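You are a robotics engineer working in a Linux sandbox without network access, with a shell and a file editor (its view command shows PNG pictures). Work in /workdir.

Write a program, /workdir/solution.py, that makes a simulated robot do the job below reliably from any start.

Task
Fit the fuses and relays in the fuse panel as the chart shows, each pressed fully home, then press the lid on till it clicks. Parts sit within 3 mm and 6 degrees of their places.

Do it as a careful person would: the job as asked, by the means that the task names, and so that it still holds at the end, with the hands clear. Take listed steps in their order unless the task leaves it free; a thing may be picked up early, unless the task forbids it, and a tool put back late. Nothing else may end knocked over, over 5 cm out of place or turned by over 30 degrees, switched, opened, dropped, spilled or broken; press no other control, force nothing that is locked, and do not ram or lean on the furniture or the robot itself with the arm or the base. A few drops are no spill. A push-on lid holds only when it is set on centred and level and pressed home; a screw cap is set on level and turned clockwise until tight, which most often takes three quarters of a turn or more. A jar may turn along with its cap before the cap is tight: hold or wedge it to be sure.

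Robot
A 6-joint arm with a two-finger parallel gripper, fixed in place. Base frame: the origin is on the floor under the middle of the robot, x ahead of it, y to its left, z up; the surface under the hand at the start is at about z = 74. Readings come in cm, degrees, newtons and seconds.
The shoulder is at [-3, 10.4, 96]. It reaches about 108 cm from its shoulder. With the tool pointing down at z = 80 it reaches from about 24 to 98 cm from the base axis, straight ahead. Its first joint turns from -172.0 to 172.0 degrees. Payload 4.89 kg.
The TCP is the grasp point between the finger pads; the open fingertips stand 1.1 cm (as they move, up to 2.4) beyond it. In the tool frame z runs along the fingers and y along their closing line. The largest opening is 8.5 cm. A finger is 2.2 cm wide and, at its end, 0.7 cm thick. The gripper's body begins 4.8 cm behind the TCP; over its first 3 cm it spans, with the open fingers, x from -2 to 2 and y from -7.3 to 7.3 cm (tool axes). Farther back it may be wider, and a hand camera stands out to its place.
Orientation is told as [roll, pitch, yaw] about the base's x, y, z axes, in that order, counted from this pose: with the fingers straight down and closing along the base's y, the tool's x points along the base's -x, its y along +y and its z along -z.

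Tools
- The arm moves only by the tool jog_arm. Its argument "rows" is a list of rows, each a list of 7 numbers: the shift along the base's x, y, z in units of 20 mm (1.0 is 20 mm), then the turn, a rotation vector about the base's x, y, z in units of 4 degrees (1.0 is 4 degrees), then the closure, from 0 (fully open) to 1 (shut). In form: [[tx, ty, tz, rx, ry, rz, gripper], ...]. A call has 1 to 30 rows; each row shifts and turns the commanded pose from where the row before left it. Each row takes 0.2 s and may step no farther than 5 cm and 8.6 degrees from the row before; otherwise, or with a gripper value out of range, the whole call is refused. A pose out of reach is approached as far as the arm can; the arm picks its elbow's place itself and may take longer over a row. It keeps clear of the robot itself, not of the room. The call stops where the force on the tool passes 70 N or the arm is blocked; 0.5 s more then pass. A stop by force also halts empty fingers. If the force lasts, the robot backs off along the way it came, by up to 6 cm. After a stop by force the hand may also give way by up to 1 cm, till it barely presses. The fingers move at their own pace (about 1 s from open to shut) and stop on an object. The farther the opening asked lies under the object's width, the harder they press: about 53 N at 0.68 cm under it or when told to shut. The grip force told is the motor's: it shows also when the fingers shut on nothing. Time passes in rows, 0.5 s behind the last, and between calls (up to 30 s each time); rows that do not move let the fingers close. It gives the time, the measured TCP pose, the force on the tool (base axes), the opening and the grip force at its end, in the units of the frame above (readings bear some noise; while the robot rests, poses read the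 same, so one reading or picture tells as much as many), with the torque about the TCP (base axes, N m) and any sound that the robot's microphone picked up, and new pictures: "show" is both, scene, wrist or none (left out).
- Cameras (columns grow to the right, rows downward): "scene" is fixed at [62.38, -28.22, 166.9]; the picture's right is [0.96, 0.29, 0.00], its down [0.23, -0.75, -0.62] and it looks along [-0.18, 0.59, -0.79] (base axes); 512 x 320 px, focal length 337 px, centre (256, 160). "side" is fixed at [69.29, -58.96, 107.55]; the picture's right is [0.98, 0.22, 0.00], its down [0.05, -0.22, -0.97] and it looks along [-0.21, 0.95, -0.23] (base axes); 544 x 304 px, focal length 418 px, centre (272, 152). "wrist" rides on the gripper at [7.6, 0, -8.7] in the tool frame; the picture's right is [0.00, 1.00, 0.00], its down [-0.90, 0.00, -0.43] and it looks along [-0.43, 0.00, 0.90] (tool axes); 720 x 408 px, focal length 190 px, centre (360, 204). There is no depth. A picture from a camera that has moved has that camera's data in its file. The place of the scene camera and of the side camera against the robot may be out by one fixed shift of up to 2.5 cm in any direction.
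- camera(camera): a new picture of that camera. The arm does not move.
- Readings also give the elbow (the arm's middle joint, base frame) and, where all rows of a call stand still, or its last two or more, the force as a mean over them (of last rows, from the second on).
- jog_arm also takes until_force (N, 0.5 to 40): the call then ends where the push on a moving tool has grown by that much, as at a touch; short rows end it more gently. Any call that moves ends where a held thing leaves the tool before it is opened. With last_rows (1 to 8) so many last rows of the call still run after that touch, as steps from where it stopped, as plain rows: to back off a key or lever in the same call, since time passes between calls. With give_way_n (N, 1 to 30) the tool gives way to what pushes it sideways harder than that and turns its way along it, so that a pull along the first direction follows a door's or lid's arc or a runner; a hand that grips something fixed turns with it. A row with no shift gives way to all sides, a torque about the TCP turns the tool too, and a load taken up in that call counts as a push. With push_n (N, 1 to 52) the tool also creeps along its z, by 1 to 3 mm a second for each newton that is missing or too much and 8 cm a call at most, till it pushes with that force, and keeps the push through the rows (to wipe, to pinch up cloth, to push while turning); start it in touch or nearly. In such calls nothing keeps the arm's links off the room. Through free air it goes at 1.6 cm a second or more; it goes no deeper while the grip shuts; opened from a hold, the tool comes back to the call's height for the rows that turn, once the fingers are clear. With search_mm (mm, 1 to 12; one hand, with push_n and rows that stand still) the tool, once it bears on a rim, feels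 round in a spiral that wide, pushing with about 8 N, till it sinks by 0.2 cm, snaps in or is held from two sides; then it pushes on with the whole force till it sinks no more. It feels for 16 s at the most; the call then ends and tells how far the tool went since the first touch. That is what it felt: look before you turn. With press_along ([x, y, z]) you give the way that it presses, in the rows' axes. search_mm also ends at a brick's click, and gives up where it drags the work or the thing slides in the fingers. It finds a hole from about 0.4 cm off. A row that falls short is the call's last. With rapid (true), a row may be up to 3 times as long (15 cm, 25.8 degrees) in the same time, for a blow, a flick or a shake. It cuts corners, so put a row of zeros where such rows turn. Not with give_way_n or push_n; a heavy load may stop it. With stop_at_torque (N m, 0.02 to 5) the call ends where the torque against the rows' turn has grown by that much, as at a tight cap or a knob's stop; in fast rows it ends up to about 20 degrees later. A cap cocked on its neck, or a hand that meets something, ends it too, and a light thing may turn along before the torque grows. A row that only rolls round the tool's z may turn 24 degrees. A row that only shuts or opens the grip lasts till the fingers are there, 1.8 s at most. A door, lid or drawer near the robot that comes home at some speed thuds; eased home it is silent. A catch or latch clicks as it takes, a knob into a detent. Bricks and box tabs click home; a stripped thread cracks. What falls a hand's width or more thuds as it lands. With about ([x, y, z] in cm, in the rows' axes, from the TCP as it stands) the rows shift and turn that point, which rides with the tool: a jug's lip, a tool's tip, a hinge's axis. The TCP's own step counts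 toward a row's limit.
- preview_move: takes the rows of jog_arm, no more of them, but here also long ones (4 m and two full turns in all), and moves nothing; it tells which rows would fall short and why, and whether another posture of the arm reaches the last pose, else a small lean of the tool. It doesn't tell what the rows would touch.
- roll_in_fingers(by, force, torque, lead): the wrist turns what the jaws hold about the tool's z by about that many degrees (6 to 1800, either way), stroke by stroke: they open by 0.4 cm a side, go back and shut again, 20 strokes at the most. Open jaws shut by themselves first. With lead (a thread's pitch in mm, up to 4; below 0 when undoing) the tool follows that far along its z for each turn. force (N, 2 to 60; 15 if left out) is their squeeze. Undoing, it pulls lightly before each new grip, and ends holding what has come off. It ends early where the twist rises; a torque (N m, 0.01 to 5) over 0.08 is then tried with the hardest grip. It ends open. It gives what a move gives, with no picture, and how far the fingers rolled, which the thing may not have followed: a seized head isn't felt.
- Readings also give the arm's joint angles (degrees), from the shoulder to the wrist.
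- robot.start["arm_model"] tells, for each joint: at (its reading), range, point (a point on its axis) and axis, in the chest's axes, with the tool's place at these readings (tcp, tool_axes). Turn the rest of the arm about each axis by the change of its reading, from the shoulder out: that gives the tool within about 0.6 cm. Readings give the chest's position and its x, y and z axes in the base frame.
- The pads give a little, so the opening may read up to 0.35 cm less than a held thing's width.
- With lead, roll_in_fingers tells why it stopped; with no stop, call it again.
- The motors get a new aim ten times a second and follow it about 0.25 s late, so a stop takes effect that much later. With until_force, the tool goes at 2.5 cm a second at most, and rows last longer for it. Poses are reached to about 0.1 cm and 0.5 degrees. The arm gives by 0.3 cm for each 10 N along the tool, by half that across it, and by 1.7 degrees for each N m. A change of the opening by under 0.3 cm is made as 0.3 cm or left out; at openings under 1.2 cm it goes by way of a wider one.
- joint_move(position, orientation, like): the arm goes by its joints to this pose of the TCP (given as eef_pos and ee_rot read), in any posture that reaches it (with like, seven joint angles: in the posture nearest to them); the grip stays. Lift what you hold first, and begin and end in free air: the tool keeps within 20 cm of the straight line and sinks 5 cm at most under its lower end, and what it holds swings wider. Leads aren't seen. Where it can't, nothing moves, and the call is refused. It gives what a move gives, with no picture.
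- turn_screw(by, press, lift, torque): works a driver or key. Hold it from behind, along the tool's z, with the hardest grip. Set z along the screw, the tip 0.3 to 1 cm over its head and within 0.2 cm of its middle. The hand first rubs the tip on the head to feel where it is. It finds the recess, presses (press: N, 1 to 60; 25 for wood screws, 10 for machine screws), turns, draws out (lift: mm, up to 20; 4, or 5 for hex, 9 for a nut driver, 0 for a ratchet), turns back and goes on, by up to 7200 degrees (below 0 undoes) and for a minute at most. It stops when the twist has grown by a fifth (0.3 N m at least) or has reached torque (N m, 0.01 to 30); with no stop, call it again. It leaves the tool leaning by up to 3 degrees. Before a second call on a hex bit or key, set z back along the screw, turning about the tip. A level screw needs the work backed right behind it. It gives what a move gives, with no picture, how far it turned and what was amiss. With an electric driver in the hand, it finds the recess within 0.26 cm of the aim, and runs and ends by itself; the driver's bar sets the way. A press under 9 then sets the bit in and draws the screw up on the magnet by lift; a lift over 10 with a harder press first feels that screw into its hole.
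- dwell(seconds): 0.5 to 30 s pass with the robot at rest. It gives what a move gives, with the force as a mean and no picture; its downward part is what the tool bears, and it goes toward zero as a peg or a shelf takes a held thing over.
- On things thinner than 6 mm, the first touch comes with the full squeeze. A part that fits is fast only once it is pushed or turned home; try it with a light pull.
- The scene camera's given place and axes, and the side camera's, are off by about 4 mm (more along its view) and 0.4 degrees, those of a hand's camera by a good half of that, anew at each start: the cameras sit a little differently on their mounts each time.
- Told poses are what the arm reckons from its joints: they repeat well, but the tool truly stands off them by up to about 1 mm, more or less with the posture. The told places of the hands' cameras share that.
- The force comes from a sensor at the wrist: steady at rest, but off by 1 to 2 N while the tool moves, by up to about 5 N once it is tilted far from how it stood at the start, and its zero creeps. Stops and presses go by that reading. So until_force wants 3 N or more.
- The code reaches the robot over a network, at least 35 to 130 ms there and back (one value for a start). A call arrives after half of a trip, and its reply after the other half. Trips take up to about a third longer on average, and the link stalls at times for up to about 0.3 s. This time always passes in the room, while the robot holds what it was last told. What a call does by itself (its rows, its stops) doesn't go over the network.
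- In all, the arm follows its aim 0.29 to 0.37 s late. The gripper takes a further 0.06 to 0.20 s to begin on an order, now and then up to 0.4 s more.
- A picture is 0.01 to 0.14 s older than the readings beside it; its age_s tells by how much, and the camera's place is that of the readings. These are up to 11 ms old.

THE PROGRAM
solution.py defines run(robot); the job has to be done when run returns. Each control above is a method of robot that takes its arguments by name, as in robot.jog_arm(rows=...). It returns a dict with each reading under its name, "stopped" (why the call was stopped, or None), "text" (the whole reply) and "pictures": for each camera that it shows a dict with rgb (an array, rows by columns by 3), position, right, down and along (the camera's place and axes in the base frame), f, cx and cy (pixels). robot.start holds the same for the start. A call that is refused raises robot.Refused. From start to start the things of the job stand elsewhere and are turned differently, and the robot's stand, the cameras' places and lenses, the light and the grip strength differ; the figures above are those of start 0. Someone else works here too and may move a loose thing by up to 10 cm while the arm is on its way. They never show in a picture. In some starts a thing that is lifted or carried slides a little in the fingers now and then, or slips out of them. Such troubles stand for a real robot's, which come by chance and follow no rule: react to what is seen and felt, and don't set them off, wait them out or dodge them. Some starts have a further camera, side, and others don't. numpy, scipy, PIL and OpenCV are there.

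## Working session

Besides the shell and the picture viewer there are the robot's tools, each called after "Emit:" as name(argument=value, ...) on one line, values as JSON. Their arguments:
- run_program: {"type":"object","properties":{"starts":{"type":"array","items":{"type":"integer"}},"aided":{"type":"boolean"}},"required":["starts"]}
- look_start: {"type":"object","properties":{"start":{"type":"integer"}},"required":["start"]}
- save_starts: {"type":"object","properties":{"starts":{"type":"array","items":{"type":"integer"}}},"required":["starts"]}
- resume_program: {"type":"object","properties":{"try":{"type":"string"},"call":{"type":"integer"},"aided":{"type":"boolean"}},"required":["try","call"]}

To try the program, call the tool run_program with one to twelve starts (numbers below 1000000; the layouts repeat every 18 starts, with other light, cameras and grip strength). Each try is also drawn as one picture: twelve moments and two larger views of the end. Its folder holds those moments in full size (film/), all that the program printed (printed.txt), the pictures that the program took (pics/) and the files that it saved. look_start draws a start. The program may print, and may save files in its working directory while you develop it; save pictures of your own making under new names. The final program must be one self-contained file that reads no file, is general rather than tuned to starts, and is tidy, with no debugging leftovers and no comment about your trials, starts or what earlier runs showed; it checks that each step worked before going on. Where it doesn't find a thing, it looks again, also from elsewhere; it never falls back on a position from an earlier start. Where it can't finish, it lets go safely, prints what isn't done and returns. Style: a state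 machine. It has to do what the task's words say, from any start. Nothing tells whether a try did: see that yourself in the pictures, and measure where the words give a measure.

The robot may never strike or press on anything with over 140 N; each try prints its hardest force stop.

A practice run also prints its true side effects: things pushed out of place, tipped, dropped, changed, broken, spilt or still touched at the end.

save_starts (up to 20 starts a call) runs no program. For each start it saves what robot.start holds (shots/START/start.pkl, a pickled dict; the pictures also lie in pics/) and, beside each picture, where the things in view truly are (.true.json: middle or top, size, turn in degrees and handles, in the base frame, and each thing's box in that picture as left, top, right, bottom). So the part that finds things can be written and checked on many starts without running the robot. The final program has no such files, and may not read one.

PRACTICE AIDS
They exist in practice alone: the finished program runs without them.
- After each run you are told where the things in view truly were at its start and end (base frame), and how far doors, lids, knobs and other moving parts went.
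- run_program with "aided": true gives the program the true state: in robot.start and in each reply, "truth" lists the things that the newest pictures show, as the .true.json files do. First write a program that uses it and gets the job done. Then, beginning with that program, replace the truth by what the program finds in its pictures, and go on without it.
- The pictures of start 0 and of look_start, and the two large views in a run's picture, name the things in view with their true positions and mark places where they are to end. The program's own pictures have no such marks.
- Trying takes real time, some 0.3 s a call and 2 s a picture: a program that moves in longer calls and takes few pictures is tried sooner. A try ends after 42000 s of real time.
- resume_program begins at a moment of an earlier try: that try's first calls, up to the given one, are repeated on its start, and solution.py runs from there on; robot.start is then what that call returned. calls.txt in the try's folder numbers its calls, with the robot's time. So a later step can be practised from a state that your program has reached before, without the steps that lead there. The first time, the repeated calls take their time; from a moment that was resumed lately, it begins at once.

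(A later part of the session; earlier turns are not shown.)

```bash
cd /workdir && cat src/10_head.py src/20_geometry.py src/30_models.py src/40_vision.py
```

```text
"""Fit the fuses and relays in the fuse panel as the chart shows, then press the lid on.

Everything is found with the hand camera by fitting box models to its pictures. A lying part is
taken with a slanted hand and stood upright (a fuse in the rack, a relay on its pins), taken
again from above, lined up over its socket and pressed home. Lengths are in cm, angles in
degrees, forces in N; a pose is a 4x4 matrix.
"""
import itertools
from collections import Counter
from contextlib import suppress
from dataclasses import dataclass, replace

import cv2
import numpy as np
from scipy.spatial.transform import Rotation


# ---------------------------------------------------------------------------------------------
# Geometry
# ---------------------------------------------------------------------------------------------

X, Y, Z = np.eye(3)


def unit(v):
    v = np.asarray(v, float)
    return v / np.maximum(np.linalg.norm(v, axis=-1, keepdims=True), 1e-12)


def cross(a, b):
    return np.array([a[1] * b[2] - a[2] * b[1], a[2] * b[0] - a[0] * b[2], a[0] * b[1] - a[1] * b[0]])


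def pose(axes=None, place=None):
    T = np.eye(4)
    if axes is not None:
        T[:3, :3] = axes
    if place is not None:
        T[:3, 3] = place
    return T


def shift(x=0.0, y=0.0, z=0.0):
    return pose(place=(x, y, z))


def turn(axis, degrees):
    return pose(cv2.Rodrigues(unit(axis) * np.radians(degrees))[0])


def screw(step):
    """The pose for a small step: three shifts, then a rotation vector."""
    return pose(cv2.Rodrigues(np.radians(np.asarray(step[3:], float)))[0], step[:3])


def inverse(T):
    return pose(T[:3, :3].T, -T[:3, :3].T @ T[:3, 3])


def apply(T, points):
    return np.asarray(points, float) @ T[:3, :3].T + T[:3, 3]


def rotation_between(A, B):
    """The rotation vector, in base axes, that turns pose A's axes into B's."""
    return Rotation.from_matrix(B[:3, :3] @ A[:3, :3].T).as_rotvec(degrees=True)


def gap_between(A, B):
    """How far two poses are apart: (distance, angle)."""
    return np.linalg.norm(A[:3, 3] - B[:3, 3]), np.linalg.norm(rotation_between(A, B))


def blend(A, B, share):
    spin = screw(np.r_[0, 0, 0, share * rotation_between(A, B)])
    return pose(spin[:3, :3] @ A[:3, :3], A[:3, 3] + share * (B[:3, 3] - A[:3, 3]))


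def bearing(v):
    return np.degrees(np.arctan2(v[1], v[0]))


def angle_between(a, b):
    return np.degrees(np.arccos(np.clip(unit(a) @ unit(b), -1, 1)))


def align(a, b, about):
    """The least turn about a point that brings direction a onto b."""
    return shift(*about) @ turn(cross(a, b), angle_between(a, b)) @ shift(*-about)


def wrap(degrees):
    return (degrees + 180) % 360 - 180


SIGNS = np.array(list(itertools.product((-1, 1), repeat=3)), float)


class Boxes:
    """A set of oriented boxes, each with a margin that others have to keep from it."""

    def __init__(self, axes=(), middle=(), half=(), margin=0.0):
        self.axes = np.reshape(np.asarray(axes, float), (-1, 3, 3))
        self.middle = np.reshape(np.asarray(middle, float), (-1, 3))
        self.half = np.reshape(np.asarray(half, float), (-1, 3))
        self.margin = np.zeros(len(self.half)) + margin

    @staticmethod
    def of(*spans, margin=0.0):
        """Upright boxes from spans (x0, x1, y0, y1, z0, z1)."""
        spans = np.reshape(np.asarray(spans, float), (-1, 3, 2))
        return Boxes([np.eye(3)] * len(spans), spans.mean(2), np.ptp(spans, axis=2) / 2, margin)

    def __len__(self):
        return len(self.half)

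    def __getitem__(self, which):
        return Boxes(self.axes[which], self.middle[which], self.half[which], self.margin[which])

    def __add__(self, other):
        return Boxes(*(np.concatenate([getattr(self, name), getattr(other, name)])
                       for name in ("axes", "middle", "half", "margin")))

    def at(self, T, margin=0.0):
        return Boxes(T[:3, :3] @ self.axes, apply(T, self.middle), self.half, self.margin + margin)

    def above(self, z):
        """The boxes that reach over this height, the upright ones cut off there."""
        cut = np.where(self.axes[:, 2, 2] > 0.999, np.maximum(z - self.middle[:, 2] + self.half[:, 2], 0), 0)
        step = np.outer(cut / 2, Z)
        return Boxes(self.axes, self.middle + step, self.half - step, self.margin)[self.half[:, 2] > cut / 2]

    def corners(self):
        return self.middle[:, None] + np.einsum("kij,knj->kni", self.axes, SIGNS * self.half[:, None])

    def distance(self, points):
        """The distance from each point to the nearest box."""
        local = np.einsum("nkj,kji->nki", np.reshape(points, (-1, 3))[:, None] - self.middle, self.axes)
        outside = np.linalg.norm(np.maximum(abs(local) - self.half, 0), axis=2)
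        return outside.min(1, initial=np.inf)

    def hide(self, eye, points, reach=1.0):
        """Which of the sight lines from the eye to the points (or reach times as far) hit a box."""
        if not len(self) or not len(points):
            return np.zeros(len(points), bool)
        start = np.einsum("kj,kji->ki", eye - self.middle, self.axes)[:, None]
        ray = (points - eye) @ self.axes
        ray = np.where(abs(ray) < 1e-9, 1e-9, ray)
        half = np.maximum(self.half - 0.04, 0.005)[:, None]
        near, far = (-half - start) / ray, (half - start) / ray
        enter, leave = np.minimum(near, far).max(2), np.maximum(near, far).min(2)
        return ((enter < leave) & (enter < reach) & (leave > 0)).any(0)

    def clearance(self, other, limit=2.0):
        """The least room between these boxes and the others, less their margins (at most limit)."""
        if not len(self) or not len(other):
            return limit
        offset = other.middle[None] - self.middle[:, None]
        margin = self.margin[:, None] + other.margin[None]
        local = np.einsum("abj,bji->abi", offset, other.axes)
        rough = np.linalg.norm(np.maximum(abs(local) - other.half, 0), axis=2)
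        a, b = np.nonzero(rough - np.linalg.norm(self.half, axis=1)[:, None] - margin < limit)
        if not len(a):
            return limit
        mine, theirs = self.axes[a].transpose(0, 2, 1), other.axes[b].transpose(0, 2, 1)
        crossed = np.cross(mine[:, :, None], theirs[:, None]).reshape(-1, 9, 3)
        lines = unit(np.concatenate([mine, theirs, crossed, offset[a, b, None]], 1))
        room = (abs(lines @ offset[a, b, :, None])
                - abs(lines @ self.axes[a]) @ self.half[a, :, None]
                - abs(lines @ other.axes[b]) @ other.half[b, :, None])[..., 0]
        room[np.linalg.norm(lines, axis=2) < 0.5] = -np.inf
        return min(limit, (room.max(1) - margin[a, b]).min())



def lowest(boxes):
    return boxes.corners()[..., 2].min()

# ---------------------------------------------------------------------------------------------
# Models of the things and of the hand
# ---------------------------------------------------------------------------------------------

def block(x, y, half_x, half_y, low, high):
    return x - half_x, x + half_x, y - half_y, y + half_y, low, high


def rim(x, y, half_x, half_y, z):
    """The four edges of a level rectangle."""
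    ring = [(x + i * half_x, y + j * half_y, z) for i, j in ((-1, -1), (1, -1), (1, 1), (-1, 1))]
    return list(zip(ring, ring[1:] + ring[:1]))


def outline(x, y, half_x, half_y, low, high):
    """The twelve edges of a block."""
    bottom, top = rim(x, y, half_x, half_y, low), rim(x, y, half_x, half_y, high)
    return bottom + top + [(a[0], b[0]) for a, b in zip(bottom, top)]


class Shape:
    """A thing's solid boxes, and points along the edges that show in a picture."""

    def __init__(self, solids, edges, spacing):
        self.solid = Boxes.of(*solids)
        self.middle = self.solid.middle[0]
        points, ways = [], []
        for a, b in np.array(edges, float):
            length = np.linalg.norm(b - a) - 0.24
            count = int(np.ceil(length / spacing)) if length > 0.04 else 0
            for k in range(count):
                points.append(a + unit(b - a) * (0.12 + length * (k + 0.5) / count))
                ways.append(unit(b - a))
        self.points, self.ways = np.array(points), np.array(ways)


class PartShape(Shape):
    """A fuse or relay: z runs from the pins to the head, and is 0 where they leave the body."""

    def __init__(self, size, pins, pin_length, folds, dots=()):
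        self.size, self.pin_length = np.array(size), pin_length
        self.alike = [turn(Z, 360 * k / folds) for k in range(folds)]
        bevel = 0.025
        edges = outline(0, 0, size[0] / 2 - bevel, size[1] / 2 - bevel, bevel, size[2] - bevel)
        for x, y, half_x, half_y in pins:
            across = np.array([half_x, 0, 0] if half_x > half_y else [0, half_y, 0])
            root, end = np.array([x, y, 0]), np.array([x, y, -pin_length])
            edges += [(root - across, end - across), (root + across, end + across),
                      (end - across, end + across)]
        for x, y, z in dots:
            edges += 3 * rim(x, y, 0.15, 0.15, z)
        solids = [block(0, 0, size[0] / 2, size[1] / 2, 0, size[2])]
        super().__init__(solids + [block(*pin, -pin_length, 0) for pin in pins], edges, 0.2)
        self.blocks = Boxes.of(*solids, *(block(x, y, max(half_x, 0.15), max(half_y, 0.15), -pin_length, 0)
                                          for x, y, half_x, half_y in pins))

    def mismatch(self, A, B):
        """The angle between two poses of the part, where turns that look alike count as the same."""
        return min(gap_between(A @ way, B)[1] for way in self.alike)


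TEST_DOTS = np.array([(-1.0, 0, 2.16), (1.0, 0, 2.16)])
FUSE = PartShape((2.92, 0.89, 2.16), [(-0.82, 0, 0.4, 0.04), (0.82, 0, 0.4, 0.04)], 1.27, 2, TEST_DOTS)
RELAY = PartShape((2.8, 2.8, 2.6), [(-0.84, 0, 0.04, 0.315), (0.84, 0, 0.04, 0.315),
                                    (0, -0.84, 0.04, 0.315), (0, 0.84, 0.315, 0.04)], 1.15, 4)
COLOURS = {FUSE: ("red", "orange", "yellow", "green", "blue"),
           RELAY: ("black", "brown", "purple", "white")}

# The panel's frame: x to the right and y to the back as seen from its front, z 0 on the table.
SOCKET_TOP, SOCKET_FLOOR, DECK, LID_SEAT = 4.73, 4.35, 2.9, 2.05
SOCKETS = ([(FUSE, (i - 2.5) * 3.6, y) for y in (-4.6, -1.0) for i in range(6)]
           + [(RELAY, (i - 1.5) * 5.4, 3.6) for i in range(4)])
SOCKET_HALF = {FUSE: (1.75, 0.8), RELAY: (1.75, 1.75)}
TERMINALS = [block(x, 8.6, 0.7, 1.5, 0.5, 2.0) for x in (-4, 0)]
PANEL = Shape(
    [block(0, 0, 14.5, 7.5, 0, 0.6), block(0, 0, 12.14, 7.16, 0.6, LID_SEAT),
     block(0, 0, 11.7, 6.72, LID_SEAT, DECK)]
    + [block(0, y, 10.75, 0.8, DECK, SOCKET_TOP) for y in (-4.6, -1.0)]
    + [block(x, y, 1.75, 1.75, DECK, SOCKET_TOP) for shape, x, y in SOCKETS if shape is RELAY]
    + [block(x, y, 0.75, 0.75, 0.6, 1.4) for x in (-13.2, 13.2) for y in (-6.5, 6.5)] + TERMINALS,
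    [edge for shape, x, y in SOCKETS if shape is RELAY for edge in rim(x, y, 1.75, 1.75, SOCKET_TOP)]
    + rim(0, -4.6, 10.75, 0.8, SOCKET_TOP) + rim(0, -1.0, 10.75, 0.8, SOCKET_TOP)
    + rim(0, 0, 11.7, 6.72, DECK) + rim(0, 0, 12.14, 7.16, LID_SEAT), 0.35)

RACK_TOP = 1.7
RACK_SLOTS = [(i * 3.8, j * 3.4) for j in (-1.5, -0.5, 0.5, 1.5) for i in (-1, 0, 1)]
FUSE_RACK = Shape(
    [block(0, 0, 5.96, 6.45, 0, RACK_TOP), block(0, 0, 5.98, 8.5, 0, 0.3)]
    + [block(0, y, 0.75, 0.75, 0.3, 1.1) for y in (-7.5, 7.5)],
    [edge for x, y in RACK_SLOTS for edge in rim(x, y, 1.3, 0.125, RACK_TOP)]
    + rim(0, 0, 5.96, 6.45, RACK_TOP), 0.35)
RELAY_RACK = Shape(
    [block(0, 0, 9.78, 2.2, 0, 1.6), block(0, 0, 11.8, 2.22, 0, 0.3)]
    + [block(x, 0, 0.75, 0.75, 0.3, 1.1) for x in (-10.8, 10.8)],
    [edge for i in range(4) for edge in rim((i - 1.5) * 4.8, 0, 1.02, 1.24, 1.6)]
    + rim(0, 0, 9.78, 2.2, 1.6), 0.4)
RACKS_ON_PANEL = {FUSE_RACK: shift(25.0), RELAY_RACK: shift(-28.0, -4.5)}

LID_TOP, RIB_TOP, RIB_SIZE = 5.35, 7.0, (6.3, 1.0)
LID = Shape([block(0, 0, 12.1, 7.1, 0, LID_TOP), block(0, 0, 3.15, 0.5, LID_TOP, RIB_TOP)],
            outline(0, 0, 12.08, 7.09, 0, LID_TOP) + outline(0, 0, 3.13, 0.48, LID_TOP, RIB_TOP), 0.5)

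# The chart's frame: x to the right and y up its face from the middle of its lower edge.
CHART_FACE = shift(z=0.42) @ turn(X, 60)
CHART_CELLS = ([((i - 2.5) * 6.04, y, 2.63, 1.7) for y in (8.57, 14.12) for i in range(6)]
               + [((i - 1.5) * 8.98, 21.19, 3.53, 3.22) for i in range(4)])
CHART = Shape([block(0, 15, 21, 15, -0.5, 0)],
              rim(0, 15.03, 21.03, 15.03, 0) + [e for cell in CHART_CELLS for e in rim(*cell, 0)], 1.0)
CHART_LEG = Boxes.of(block(0, 10.5, 21, 9, 0, 2), block(0, 14, 21, 5.5, 0, 14))

NAMES = {FUSE: "fuse", RELAY: "relay", LID: "lid"}
FULL_GAP = 8.5


def tip_length(gap):
    """How far the fingertips stand beyond the TCP: the linkage swings them forward as they shut."""
    return np.sqrt(5.749 ** 2 - (gap / 2 - 0.57) ** 2) - 3.36


def finger_boxes(gap):
    tip, side = tip_length(gap), gap / 2
    elbow = 5.9 + 1.45 * np.sqrt(gap / FULL_GAP)
    parts = [((-1.1, 1.1, side, side + 0.75, tip - 3.75, tip), 0.0),
             ((-0.7, 0.7, side + 0.75, side + 1.45, tip - 3.9, tip - 0.6), 0.0),
             ((-1.45, 1.45, side + 0.1, side + 3.3, tip - 5.6, tip - 3.75), 0.2),
             ((-2.0, 2.0, side + 0.1, elbow, -9.6, tip - 5.6), 0.4)]
    boxes = Boxes.of(*(span for span, _ in parts), margin=[margin for _, margin in parts])
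    return boxes + boxes.at(turn(Z, 180))


PALM = Boxes.of((-2.0, 2.0, -4.2, 4.2, -10, -4.8), (-3.75, 3.75, -3.75, 3.75, -20, -9.8),
                (-5.7, -3.3, -1.7, 1.7, -12.4, -8.2), margin=0.5)
CAMERA_HOUSING = Boxes.of((-1.3, 1.3, -1.5, 1.5, -2.6, 0.1), (-5.0, -1.3, -0.6, 0.6, -2.4, -1.2),
                          margin=0.6).at(shift(7.6, 0, -8.7) @ turn(Y, -25.4))


def hand_boxes(gap):
    return finger_boxes(gap) + PALM + CAMERA_HOUSING


# ---------------------------------------------------------------------------------------------
# Fitting models to pictures
# ---------------------------------------------------------------------------------------------

# For each colour: its hue, how far that may stray, and the chroma from which it counts.
HUES = {"red": (1, 9, 0.13), "orange": (31, 13, 0.17), "brown": (21, 8, 0.14), "yellow": (57, 10, 0.13),
        "green": (130, 20, 0.11), "blue": (222, 10, 0.2), "purple": (268, 16, 0.12)}


class Lens:
    """What is known of the hand camera: its told place on the tool and its true offset from that."""

    def __init__(self, start):
        model = start["arm_model"]
        tool = pose(np.transpose(model["tool_axes"]), start["eef_pos"])
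        self.mount = inverse(tool) @ self.told_pose(start["pictures"]["wrist"])
        self.offset = np.eye(4)

    @staticmethod
    def told_pose(picture):
        axes = np.transpose([picture[name] for name in ("right", "down", "along")])
        return pose(Rotation.from_matrix(axes).as_matrix(), picture["position"])


class View:
    """A picture from the hand camera."""

    def __init__(self, lens, picture, gap):
        self.lens, self.gap = lens, gap
        self.rgb = np.asarray(picture["rgb"], np.float32)
        self.f, self.centre = picture["f"], np.array([picture["cx"], picture["cy"]])
        self.size = np.array(self.rgb.shape[1::-1])
        self.told = lens.told_pose(picture)
        self.tool = self.told @ inverse(lens.mount)
        self.hand = (finger_boxes(gap) + PALM[:1]).at(self.tool)
        self.maps = {}

    @property
    def camera(self):
        return self.told @ self.lens.offset

    @property
    def eye(self):
        return self.camera[:3, 3]

    def project(self, points):
        local = apply(inverse(self.camera), points)
        return local[..., :2] / np.maximum(local[..., 2:], 0.05) * self.f + self.centre

    def onto_level(self, pixels, z):
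        """Where the sight lines through these pixels meet the level plane at z."""
        flat = (np.asarray(pixels, float) - self.centre) / self.f
        rays = np.concatenate([flat, np.ones_like(flat[..., :1])], -1) @ self.camera[:3, :3].T
        return self.eye + rays * (z - self.eye[2]) / np.minimum(rays[..., 2:], -1e-3)

    def shows(self, points, screens=Boxes(), border=4):
        """Which of the points are in the picture and not behind the hand or the screens."""
        points = np.reshape(points, (-1, 3))
        pixels = self.project(points)
        seen = ((pixels > border) & (pixels < self.size - border)).all(1)
        seen[seen] = ~(screens + self.hand).hide(self.eye, points[seen])
        return seen

    def sample(self, image, pixels):
        """The image's values at an array (rows by columns by 2) of pixel places."""
        pixels = np.asarray(pixels - 0.5, np.float32)
        return cv2.remap(image, pixels[..., 0], pixels[..., 1], cv2.INTER_CUBIC,
                         borderMode=cv2.BORDER_REPLICATE)

    def cover(self, boxes, grow=0):
        """A mask of the pixels that the boxes take up."""
        mask = np.zeros(self.rgb.shape[:2], np.uint8)
        first, second = np.triu_indices(8, 1)
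        for corners in apply(inverse(self.camera), boxes.corners()):
            a, b = corners[first], corners[second]
            cut = (a[:, 2] > 1) != (b[:, 2] > 1)
            crossings = a[cut] + (b[cut] - a[cut]) * (1 - a[cut, 2:]) / (b[cut, 2:] - a[cut, 2:])
            front = np.vstack([corners[corners[:, 2] > 1], crossings])
            if len(front):
                pixels = front[:, :2] / front[:, 2:] * self.f + self.centre - 0.5
                cv2.fillConvexPoly(mask, cv2.convexHull(np.round(pixels).astype(np.int32)), 1)
        return cv2.dilate(mask, np.ones((2 * grow + 1,) * 2, np.uint8)) > 0

    def likeness(self, name):
        """A map from 0 to 1 of how well each pixel fits this colour."""
        if name not in self.maps:
            self.maps[name] = colour_likeness(cv2.GaussianBlur(self.rgb, (0, 0), 0.6), name)
        return self.maps[name]

    def evidence(self, name, points, screens):
        """The likeness of a colour at an array of points, and whether each point shows."""
        pixels = self.project(points).astype(np.float32) - 0.5
        free = np.float32(~self.cover(self.hand + screens, 1))
        return [cv2.remap(image, pixels[..., 0], pixels[..., 1], cv2.INTER_LINEAR)
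                for image in (self.likeness(name), free)]


def ramp(value, zero, one):
    return np.clip((value - zero) / (one - zero), 0, 1)


def colour_likeness(rgb, name):
    hue, saturation, value = cv2.split(cv2.cvtColor(np.float32(rgb / 255), cv2.COLOR_RGB2HSV))
    chroma = saturation * value
    if name in HUES:
        middle, width, least = HUES[name]
        strong = np.maximum(ramp(chroma, least, least + 0.08), ramp(saturation, 0.4, 0.55) * ramp(value, 0.08, 0.15))
        return strong * ramp(abs(wrap(hue - middle)), width + 5, width)
    if name in ("black", "white"):
        small = cv2.resize(np.uint8(value * 255), None, fx=0.25, fy=0.25, interpolation=cv2.INTER_AREA)
        around = cv2.resize(cv2.medianBlur(small, 31), value.shape[::-1]) / np.float32(255) + 0.02
        if name == "black":
            return ramp(value / around, 0.9, 0.65) * ramp(chroma, 0.1, 0.06)
        return np.maximum(ramp(value / around, 1.1, 1.35), ramp(value, 0.85, 0.95)) * ramp(saturation, 0.2, 0.12)
    return {"light": ramp(value, 0.25, 0.8),
            "vivid": ramp(saturation, 0.2, 0.45) * ramp(value, 0.1, 0.2),
            "dark": ramp(value, 0.55, 0.25) * ramp(chroma, 0.15, 0.08),
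            "paper": ramp(value, 0.5, 0.75) * ramp(saturation, 0.3, 0.15)}[name]


class EdgeSamples:
    """The contrast across each visible edge point of a model, up to reach pixels either way."""
    STEP = 0.5

    def __init__(self, shape, T, view, screens, reach):
        points = apply(T, shape.points)
        seen = view.shows(points, screens + shape.solid.at(T))
        self.view, self.index, self.points = view, np.nonzero(seen)[0], points[seen]
        axes = view.camera[:3, :3]
        local = (self.points - view.eye) @ axes
        plane = np.cross(local, shape.ways[seen] @ T[:3, :3].T @ axes)
        size = np.maximum(np.linalg.norm(plane[:, :2], axis=1, keepdims=True), 1e-6)
        across = plane[:, :2] / size
        self.pull = (plane / size * view.f / local[:, 2:]) @ axes.T
        self.weight = np.linalg.norm(plane, axis=1) / np.linalg.norm(local, axis=1)
        self.offsets = np.arange(-reach, reach + 1e-6, self.STEP)
        self.contrast = np.zeros((0, len(self.offsets)))
        if seen.any():
            steps = np.arange(-reach - self.STEP, reach + self.STEP + 1e-6, self.STEP)
            line = view.project(self.points)[:, None] + steps[:, None] * across[:, None]
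            along = (across[:, ::-1] * (-1, 1))[:, None]
            profile = sum(view.sample(view.rgb, line + k * along) for k in (-1, 0, 1)) / 3
            self.contrast = np.linalg.norm(profile[:, 2:] - profile[:, :-2], axis=2)

    def slopes(self, frame):
        """How the edge points move across their edges for a small screw step in this frame."""
        moment = np.cross(self.points - frame[:3, 3], self.pull) * np.pi / 180
        return np.hstack([self.pull @ frame[:3, :3], moment @ frame[:3, :3]])

    def ridges(self):
        """The contrast on a scale up to 1, in which a strong edge is no broader than a weak one."""
        if not len(self.contrast):
            return self.contrast
        top = cv2.dilate(self.contrast, np.ones((1, 7), np.uint8)) + 1e-6
        return (self.contrast / top) ** 3 * ramp(top, 5, 25)

    def nearest(self):
        """For each point the offset of the likeliest edge, and how clear that edge is (0 to 1)."""
        c = self.contrast
        peak = (c[:, 1:-1] >= c[:, :-2]) & (c[:, 1:-1] > c[:, 2:])
        merit = peak * c[:, 1:-1] * np.exp(-(self.offsets[1:-1] / self.offsets[-1]) ** 2 * 1.5)
        rows, best = np.arange(len(c)), merit.argmax(1) + 1
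        before, top, after = c[rows, best - 1], c[rows, best], c[rows, best + 1]
        fine = 0.5 * (before - after) / np.minimum(before - 2 * top + after, -1e-6)
        found = merit.max(1, initial=0) > 0
        return self.offsets[best] + self.STEP * np.clip(fine, -1, 1), found * ramp(top, 5, 25)


@dataclass
class Fit:
    """A model's pose as fitted, and the share of each visible edge point that the pictures bear out."""
    pose: np.ndarray
    index: np.ndarray
    borne: np.ndarray
    weight: np.ndarray

    def support(self, which=None):
        weight = self.weight if which is None else self.weight * which[self.index]
        return float(weight @ self.borne / (weight.sum() + 3))


def fit_edges(shape, guess, views, spread, screens=Boxes(), axes=None, reaches=(6, 3)):
    """Move a model from a guessed pose onto the edges in the views.

    spread holds the guess's uncertainty along and about the given axes (the base's if left out).
    For each of the reaches, poses are drawn and the best are kept; least squares then finish.
    """
    spread = np.array(spread, float)
    frame = pose(axes, apply(guess, shape.middle))
    relative = inverse(frame) @ guess
    step = np.zeros(6)
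    dice = np.random.default_rng(0)

    def look(reach):
        T = frame @ screw(step) @ relative
        samples = [EdgeSamples(shape, T, view, screens, reach) for view in views]
        here = frame @ shift(*step[:3])
        return (T, samples, np.vstack([s.slopes(here) for s in samples]),
                np.concatenate([s.weight for s in samples]))

    for reach in reaches:
        _, samples, slopes, weight = look(reach)
        if len(weight) < 10:
            break
        table = np.pad(np.vstack([s.ridges() for s in samples]), ((0, 0), (1, 1))) * weight[:, None]
        stiffness = slopes.T @ slopes / len(slopes) / (0.35 * reach) ** 2 + np.diag(spread ** -2)
        scatter, best = np.linalg.cholesky(np.linalg.inv(stiffness)), np.zeros(6)
        for scale in (1.0, 0.6, 0.35, 0.2):
            tries = best + np.vstack([np.zeros(6), scale * dice.standard_normal((200, 6)) @ scatter.T])
            column = np.clip((tries @ slopes.T + reach) / EdgeSamples.STEP + 1.5, 0, table.shape[1] - 1)
            merit = table[np.arange(len(table)), column.astype(int)].sum(1) / weight.sum()
            best = tries[np.argmax(merit - 0.01 * (((step + tries) / spread) ** 2).sum(1))]
        step += best
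    for reach in (2.5, 2.0, 2.0):
        _, samples, slopes, weight = look(reach)
        offset, clear = np.hstack([s.nearest() for s in samples])
        step += robust_step(slopes, offset, weight * clear, step, spread)
    T, samples, _, weight = look(2.0)
    offset, clear = np.hstack([s.nearest() for s in samples])
    return Fit(T, np.concatenate([s.index for s in samples]), clear * np.exp(-offset ** 2), weight)


def robust_step(slopes, offset, weight, so_far, spread, widths=(1.2, 0.7, 0.5)):
    """The step that best explains the edge offsets, given the way gone so far and its spread."""
    step = np.zeros(len(spread))
    for width in widths:
        trust = weight / (1 + ((offset - slopes @ step) / width) ** 2)
        step = np.linalg.solve(slopes.T @ (slopes * trust[:, None]) + np.diag(spread ** -2),
                               slopes.T @ (offset * trust) - so_far / spread ** 2)
    return step


def probe_scores(view, image, points, places):
    """The mean of an image under a set of points, for each place that the set is moved to."""
    camera = view.camera
    local = ((points @ camera[:3, :3]).astype(np.float32)[None]
             + ((places - view.eye) @ camera[:3, :3]).astype(np.float32)[:, None])
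    scale = view.f / np.maximum(local[..., 2], 0.05)
    column = np.clip(local[..., 0] * scale + (view.centre[0] + 1), 0, view.size[0] + 1).astype(np.int32)
    row = np.clip(local[..., 1] * scale + (view.centre[1] + 1), 0, view.size[1] + 1).astype(np.int32)
    return image[row, column].mean(1)


def coarse_search(views, probes, turns, places, keep=4, apart=3.0, screens=Boxes()):
    """The likeliest poses of a thing, from where its colours should and should not show.

    probes holds (colour, points in the thing's frame, weight); every turn is tried at every place.
    """
    scores = np.zeros((len(turns), len(places)))
    for view in views:
        hidden = view.cover(view.hand + screens)
        for colour, points, weight in probes:
            neutral = 0.3 if weight > 0 else 0.7
            image = np.pad(np.where(hidden, neutral, view.likeness(colour)), 1, constant_values=neutral)
            for k, T in enumerate(turns):
                scores[k] += weight * probe_scores(view, image, apply(T, points), places)
    found = []
    for flat in np.argsort(-scores, axis=None)[:2000]:
        k, n = np.unravel_index(flat, scores.shape)
        T = shift(*places[n]) @ turns[k]
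        if all(d > apart or a > 25 for d, a in (gap_between(T, other) for other in found)):
            found.append(T)
            if len(found) == keep:
                break
    return found


def grid(middle, reach, step):
    """Places on a level disc."""
    line = np.arange(-np.floor(reach / step), reach / step + 1e-6) * step
    return np.array([(x, y, 0) for x in line for y in line if np.hypot(x, y) <= reach + 1e-6]) + middle


def level_points(xs, ys, z):
    return np.array([(x, y, z) for x in xs for y in ys], float)
```

```bash
cd /workdir && cat src/45_finding.py src/47_parts.py
```

```text
# ---------------------------------------------------------------------------------------------
# Finding the panel, the chart and the lid
# ---------------------------------------------------------------------------------------------

PANEL_PROBES = [
    ("light", np.array([(x, y, SOCKET_TOP) for _, x, y in SOCKETS]), 1.0),
    ("light", np.vstack([level_points((21, 25, 29), (-4, 0, 4), RACK_TOP),
                         level_points((-32.8, -28, -23.2), (-4.5,), 1.6)]), 0.5),
    ("light", np.vstack([level_points((-9, -5.4, -1.8, 1.8, 5.4, 9), (-2.8, 0.8, -6.6), 3.4),
                         level_points((-5.4, 0, 5.4), (3.6,), 3.4)]), -1.5)]
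CHART_PROBES = [
    ("vivid", apply(CHART_FACE, [(x + k * 2.0, y, 0) for x, y, _, _ in CHART_CELLS[:12] for k in (-1, 1)]), 1.0),
    ("paper", apply(CHART_FACE, np.vstack([level_points((-19.5, 19.5), (1.5, 8.5, 14, 21, 28), 0),
                                           level_points((-15, -9, 9, 15), (4.5, 11.3, 17), 0)])), 1.0)]
LID_PROBES = [
    ("dark", np.vstack([level_points((-11.2, -5.5, 0, 5.5, 11.2), (-6.2, 6.2), z) for z in (0.6, 4.7)]
                       + [level_points((-11.2, 11.2), (0,), z) for z in (0.6, 4.7)]), 1.0),
    ("dark", np.vstack([level_points((-10, -3, 3, 10), (-8.6, 8.6), z) for z in (0, LID_TOP)]
                       + [level_points((-13.6, 13.6), (-5, 0, 5), z) for z in (0, LID_TOP)]), -1.0)]


def yaws(first, last, step):
    return [turn(Z, yaw) for yaw in np.arange(first, last, step)]


def best_fit(shape, guesses, views, spread, screens=Boxes(), reaches=(10, 5, 3)):
    return max((fit_edges(shape, T, views, spread, screens, reaches=reaches) for T in guesses),
               key=Fit.support)


def find_panel(views, middle):
    guesses = coarse_search(views, PANEL_PROBES, yaws(0, 360, 6), grid(middle, 42, 1.2), keep=4, apart=2.0)
    return best_fit(PANEL, guesses, views, (1.0, 1.0, 0.4, 0.05, 0.05, 4))


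def find_chart(views, panel):
    heading = bearing(panel[:3, 0])
    guesses = coarse_search(views, CHART_PROBES, yaws(heading - 60, heading + 61, 4),
                            grid(apply(panel, (0, 25, 0)), 28, 1.0), keep=3, apart=2.0)
    return best_fit(CHART, [T @ CHART_FACE for T in guesses], views, (1.0, 1.0, 0.2, 0.3, 0.3, 3))


def find_lid(views, middle, reach, screens):
    guesses = coarse_search(views, LID_PROBES, yaws(0, 180, 6), grid(middle, reach, 1.2), keep=5,
                            screens=screens)
    return best_fit(LID, guesses, views, (1.2, 1.2, 0.15, 0.05, 0.05, 5), screens)



def lid_facing(T, views):
    """The lid's pose turned so that its lettering is on the half toward -y."""
    ink = np.zeros(2)
    for view, (half, side) in itertools.product(views, enumerate((-1, 1))):
        face = apply(T, np.stack(np.meshgrid(np.arange(-9, 9, 0.2), side * np.arange(1.5, 6, 0.2), [LID_TOP]), -1))[:, :, 0]
        grey = view.sample(view.rgb, view.project(face)).mean(2)
        shown = view.shows(face).reshape(grey.shape)
        ink[half] += (abs(grey - cv2.blur(grey, (7, 7))) * shown).sum() / (shown.sum() + 100)
    return T @ turn(Z, 180 * ink.argmax())


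def calibrate(lens, views, panel, height_spread):
    """Fit the panel's pose and the camera's true place on the hand together; gives the pose."""
    things = {PANEL: np.eye(4), **RACKS_ON_PANEL}
    spread = np.array([1, 1, height_spread, 0.02, 0.02, 2, 0.3, 0.3, 0.5, 0.3, 0.3, 0.3])
    gone = np.zeros(12)
    alone = [fit_edges(PANEL, panel, [view], (0.8, 0.8, 0.6, 0.3, 0.3, 1.5), reaches=(10, 5, 3)).pose
             for view in views]
    for sweep in range(5):
        rows = []
        for (view, own), (shape, relative) in itertools.product(zip(views, alone), things.items()):
            if sweep > 0 or shape is PANEL:
                T = (panel if sweep else own) @ relative
                edges = EdgeSamples(shape, T, view, PANEL.solid.at(T @ inverse(relative)), 2.5)
                offset, clear = edges.nearest()
                offset += ((edges.points - apply(panel @ relative, shape.points[edges.index])) * edges.pull).sum(1)
                rows.append(np.c_[edges.slopes(panel), -edges.slopes(view.camera), offset, clear * edges.weight])
        rows = np.vstack(rows)
        step = robust_step(rows[:, :12], rows[:, 12], 0.1 * rows[:, 13], gone, spread, (20, 5, 1.2, 0.7, 0.5))
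        panel, lens.offset, gone = panel @ screw(step[:6]), lens.offset @ screw(step[6:]), gone + step
    return panel


def read_chart(view, chart):
    """The colour that the chart shows for each socket (None where it is hidden or unclear)."""
    def colour_at(points):
        points = apply(chart, points)
        shown = view.shows(points, border=2)
        if shown.mean() > 0.5:
            return np.median(view.sample(view.rgb, view.project(points[shown])[None])[0], 0)

    paper, wanted = colour_at(level_points(np.arange(-15, 16, 6), (11.3, 17), 0)), []
    for (shape, _, _), (x, y, half_x, half_y) in zip(SOCKETS, CHART_CELLS):
        edge_x, edge_y = half_x - 0.5, half_y - 0.45
        rgb = colour_at(level_points((x - edge_x, x + edge_x), np.linspace(y - edge_y, y + edge_y, 7), 0))
        if rgb is None or paper is None:
            wanted.append(None)
        elif shape is RELAY and np.ptp(rgb / paper) < 0.2:
            wanted.append("black" if (rgb / paper).mean() < 0.65 else "white")
        else:
            likes = {name: colour_likeness(rgb[None, None], name)[0, 0] for name in COLOURS[shape] if name in HUES}
            wanted.append(max(likes, key=likes.get) if max(likes.values()) > 0.5 else None)
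    return wanted

# ---------------------------------------------------------------------------------------------
# Finding the fuses and relays
# ---------------------------------------------------------------------------------------------

def resting_turns(shape):
    """The ways that a part may lie, lean or stand."""
    leans = [np.eye(4)] + [turn(axis, angle) for axis in (X, Y) for angle in (-22, 22)]
    lying = [yaw @ lean @ turn(X, 90) for yaw in yaws(0, 360, 15) for lean in leans]
    if shape is FUSE:
        upright = [np.eye(4), turn(X, 180), turn(Y, 90), turn(Y, -90)]
        return lying + [yaw @ way for yaw in yaws(0, 180, 15) for way in upright]
    upright = leans + [turn(X, 180)] + [turn((1, y, 0), angle) for y in (-1, 1) for angle in (-32, 32)]
    return lying + [yaw @ way for yaw in yaws(0, 90, 15) for way in upright]


RESTING_TURNS = {shape: resting_turns(shape) for shape in (FUSE, RELAY)}


def colour_spots(shape, colour, views, middle, screens, reach, step=0.4):
    """Places level with middle where the views show a patch of this colour, the clearest first."""
    steps = np.arange(-reach, reach, step)
    places = middle + np.stack(np.meshgrid(steps, steps, [0.7 * shape.size[1]]), -1)[:, :, 0]
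    total = weight = 0
    if colour in HUES:
        screens = screens.above(places[0, 0, 2])
    for view in views:
        like, shows = view.evidence(colour, places, screens)
        inner, outer = ((round(size / step) | 1,) * 2 for size in (1.8, 7.5))
        patch = cv2.blur(like * shows, inner) - cv2.blur(like * shows, outer)
        trust = cv2.blur(shows, inner) ** 2 * np.linalg.norm(places - view.eye, axis=2) ** -3.0
        total, weight = total + patch * trust, weight + trust
    score = cv2.GaussianBlur(np.float32(total / (weight + 50 ** -3.0)), (0, 0), 0.4 / step)
    peaks = (score == cv2.dilate(score, np.ones((round(4 / step) | 1,) * 2, np.uint8))) & (score > 0.15)
    return places[peaks][np.argsort(-score[peaks])]


def silhouette_scores(shape, colour, views, turns, places, screens):
    """For each turn and place of a part's middle, how well its body and pins cover their colours."""
    spacing, scores = 0.28, 0
    disc = grid(np.zeros(3), 3.0, spacing)
    middle = places.mean(0)
    screens = screens.above(middle[2] + 0.4 * shape.size[1])
    for view in views:
        sight = unit(middle - view.eye)
        first = unit(cross(sight, view.camera[:3, 0]))
        offsets = disc @ np.array([first, cross(sight, first), sight])
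        body, pins = [], []
        for T in turns:
            solid = shape.blocks.at(shift(*middle) @ T @ shift(*-shape.middle))
            body.append(solid[:1].hide(view.eye, middle + offsets, 2))
            pins.append(solid[1:].hide(view.eye, middle + offsets, 2) & ~body[-1])
        like, shows = view.evidence(colour, places[:, None] + offsets, screens)
        metal, _ = view.evidence("white", places[:, None] + offsets, screens)
        if colour == "white":
            metal = 0.8 * metal
        scores += np.float32(body) @ ((like - 0.45) * shows).T + np.float32(pins) @ ((metal - 0.35) * shows).T
    return scores * spacing ** 2 / (0.55 * shape.size[0] * shape.size[2] * len(views))


def fit_part(shape, colour, views, spot, table, screens, hint=None, reach=1.2, tries=30):
    """The pose of a part near this spot, and how sure that is (about 1 for a clear match)."""
    turns = RESTING_TURNS[shape]
    below = screens[[screens[k:k + 1].hide(spot + 30 * Z, spot[None])[0] for k in range(len(screens))]]
    top = below.corners()[..., 2].max(initial=table) + shape.pin_length + shape.size[2] / 2 + 0.3
    heights = np.arange(table + shape.size[1] / 2, max(top, spot[2] + 0.5), 0.35)
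    places = np.vstack([grid((spot[0], spot[1], z), reach, 0.3) for z in heights])
    scores = silhouette_scores(shape, colour, views, turns, places, screens)
    depths = np.array([-shape.solid.at(T @ shift(*-shape.middle)).corners()[..., 2].min() for T in turns])
    aloft = places[:, 2] - depths[:, None] - table
    scores -= 2 * np.maximum(-aloft - 0.15, 0) + 0.03 * abs(aloft)
    guesses, best = [], (None, -np.inf)
    if hint is not None:
        fit = fit_edges(shape, hint, views, (0.3, 0.3, 0.2, 3, 3, 5), screens, reaches=(5, 3))
        best = fit.pose, sureness(shape, colour, fit, views, screens)
    for k in np.argsort(-scores.max(1)):
        T = shift(*places[scores[k].argmax()]) @ turns[k] @ shift(*-shape.middle)
        if all(shape.mismatch(T, other) > 20 for other in guesses):
            guesses.append(T)
            fit = fit_edges(shape, T, views, (0.4, 0.4, 0.3, 10, 10, 10), screens, reaches=(5, 3))
            best = max(best, (fit.pose, sureness(shape, colour, fit, views, screens)), key=lambda pair: pair[1])
            if len(guesses) >= (4 if best[1] > 0.7 else tries):
                break
    return settle(shape, colour, *best, views, table, screens)


def settle(shape, colour, T, sure, views, table, screens):
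    """The part's pose set square on a face (and on the table), if the views allow that."""
    up = np.round(T[2, :3])
    if abs(up).sum() != 1 or angle_between(T[:3, :3] @ up, Z) > 7:
        return T, sure
    square = align(T[:3, :3] @ up, Z, apply(T, shape.middle)) @ T
    aloft = lowest(shape.solid.at(square)) - table
    if aloft < 0.25:
        sight = views[-1].eye - square[:3, 3]
        square = shift(*-aloft * sight / sight[2]) @ square
    spread = (0.3, 0.3, 0.01 if aloft < 0.25 else 0.2, 0.05, 0.05, 4)
    fit = fit_edges(shape, square, views, spread, screens, reaches=(3,))
    settled = sureness(shape, colour, fit, views, screens)
    return (fit.pose, settled) if settled > sure - 0.05 + 0.4 * min(aloft, 0) else (T, sure)


def sureness(shape, colour, fit, views, screens):
    """How well the edges and the colours in the views bear out a part's pose (about 1 at best)."""
    cover = silhouette_scores(shape, colour, views, [pose(fit.pose[:3, :3])],
                              apply(fit.pose, shape.middle)[None], screens)[0, 0]
    return 0.7 * fit.support() + 0.3 * min(cover, 1.5)


def best_views(views, spot, screens, count=3):
    """The nearest views that show all of a part at this spot."""
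    ring = spot + level_points((-1.2, 0, 1.2), (-1.2, 0, 1.2), 0.3)
    merit = [view.shows(ring, screens.above(spot[2] + 0.4), 12).mean() ** 2 / np.linalg.norm(view.eye - spot)
             for view in views]
    return [views[k] for k in np.argsort(merit)[::-1][:count] if merit[k] > 0.005]


def find_parts(shape, colour, views, middle, reach, levels, screens, count):
    """Likely parts of one kind within reach of a place on the table, as (pose, sureness), the surest first.

    Levels above 0 look for parts that lie on top of the screens.
    """
    found = []
    for level in levels:
        spots = colour_spots(shape, colour, views, middle + level * Z, screens, reach)
        for spot in spots[(screens.distance(spots) < 1.5) | (level == 0)][:count + 4]:
            near = best_views(views, spot, screens)
            if near:
                found.append(fit_part(shape, colour, near, spot, middle[2], screens, tries=10))
    return sorted(found, key=lambda pair: -pair[1])


def onto_dots(colour, T, view):
    """A held fuse's pose shifted onto the two bare test dots on its head, and how clear they are (0 to 1)."""
    hue = cv2.cvtColor(np.float32([[(HUES[colour][0], 1, 1)]]), cv2.COLOR_HSV2RGB)[0, 0]
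    tint = cv2.GaussianBlur(np.float32(view.rgb @ unit(hue - hue.mean())), (0, 0), 0.6)
    probes = apply(T, TEST_DOTS[:, None] + 0.3 * np.array([0 * X, X, -X, Y, -Y]))
    slides = np.array(list(itertools.product(np.arange(-1.2, 1.21, 0.04), (-0.06, 0, 0.06), np.arange(-0.8, 1.5, 0.05))))
    slides = slides @ view.tool[:3, :3].T
    values = view.sample(tint, view.project(slides[:, None] + probes.reshape(-1, 3))).reshape(-1, 2, 5)
    ring = np.sort(values[..., 1:], axis=2)
    dips = ((ring[..., :2].mean(2) - values[..., 0]) / (abs(ring).mean(2) + 15)).min(1)
    best = np.argmax(dips - 0.04 * np.linalg.norm(slides, axis=1))
    return shift(*slides[best]) @ T, dips[best]


def fit_held(shape, colour, guess, view):
    """The pose of a part in the fingers, which may have slid down from the guess; and how sure that is."""
    def fitted(start, spread, reaches, bonus=0.0):
        fit = fit_edges(shape, start, [view], spread, axes=view.tool[:3, :3], reaches=reaches)
        return fit.pose, sureness(shape, colour, fit, [view], Boxes()) + bonus

    if shape is FUSE and guess[:3, 2] @ unit(view.eye - guess[:3, 3]) > 0.6:
        start, clear = onto_dots(colour, guess, view)
        if clear > 0.1:
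            return fitted(start, (0.08, 0.04, 0.1, 0.2, 0.2, 0.2), (), 0.1)
    fits = [fitted(guess, (0.1, 0.04, 0.1, 0.3, 0.2, 0.3), (4, 3), 0.12)]
    closing = view.tool[:3, 1]
    for slide in (0, 0.4, 0.8):
        start = shift(*slide * (closing[2] * closing - Z)) @ guess
        fits += [fitted(start, (0.3, 0.04, 0.3, 0.3, 0.2, 0.3), (8, 4), 0.08),
                 fitted(start, (0.3, 0.06, 0.3, 2, 8, 2), (8, 4))]
    return max(fits, key=lambda pair: pair[1])


def keyed(T, views):
    """A relay's pose turned so that its head reads from -y, and how clear that is (over 0.3 is clear).

    The name fills the back half of the head; the front half has a blank strip and a thin line.
    """
    ink = 0
    steps = np.linspace(-1.1, 1.1, 23)
    for view in views:
        face = apply(T, np.stack(np.meshgrid(steps, steps, [RELAY.size[2]]), -1)[:, :, 0])
        facing = unit(view.eye - face[11, 11]) @ T[:3, 2]
        if facing > 0.5 and view.shows(face).all():
            colours = view.sample(view.rgb, view.project(face))
            plain = np.median(np.vstack([colours[0], colours[-1], colours[:, 0], colours[:, -1]]), 0)
            ink = ink + facing * np.linalg.norm(colours - plain, axis=2)
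    if np.isscalar(ink):
        return T, 0.0
    rows = [np.rot90(ink, k)[:, 3:-3].mean(1) for k in range(4)]
    scores = [(row[13:18].mean() - row[7:11].mean()) / (ink.mean() + 1) for row in rows]
    return T @ RELAY.alike[np.argmax(scores)], max(scores) - sorted(scores)[-2]
```

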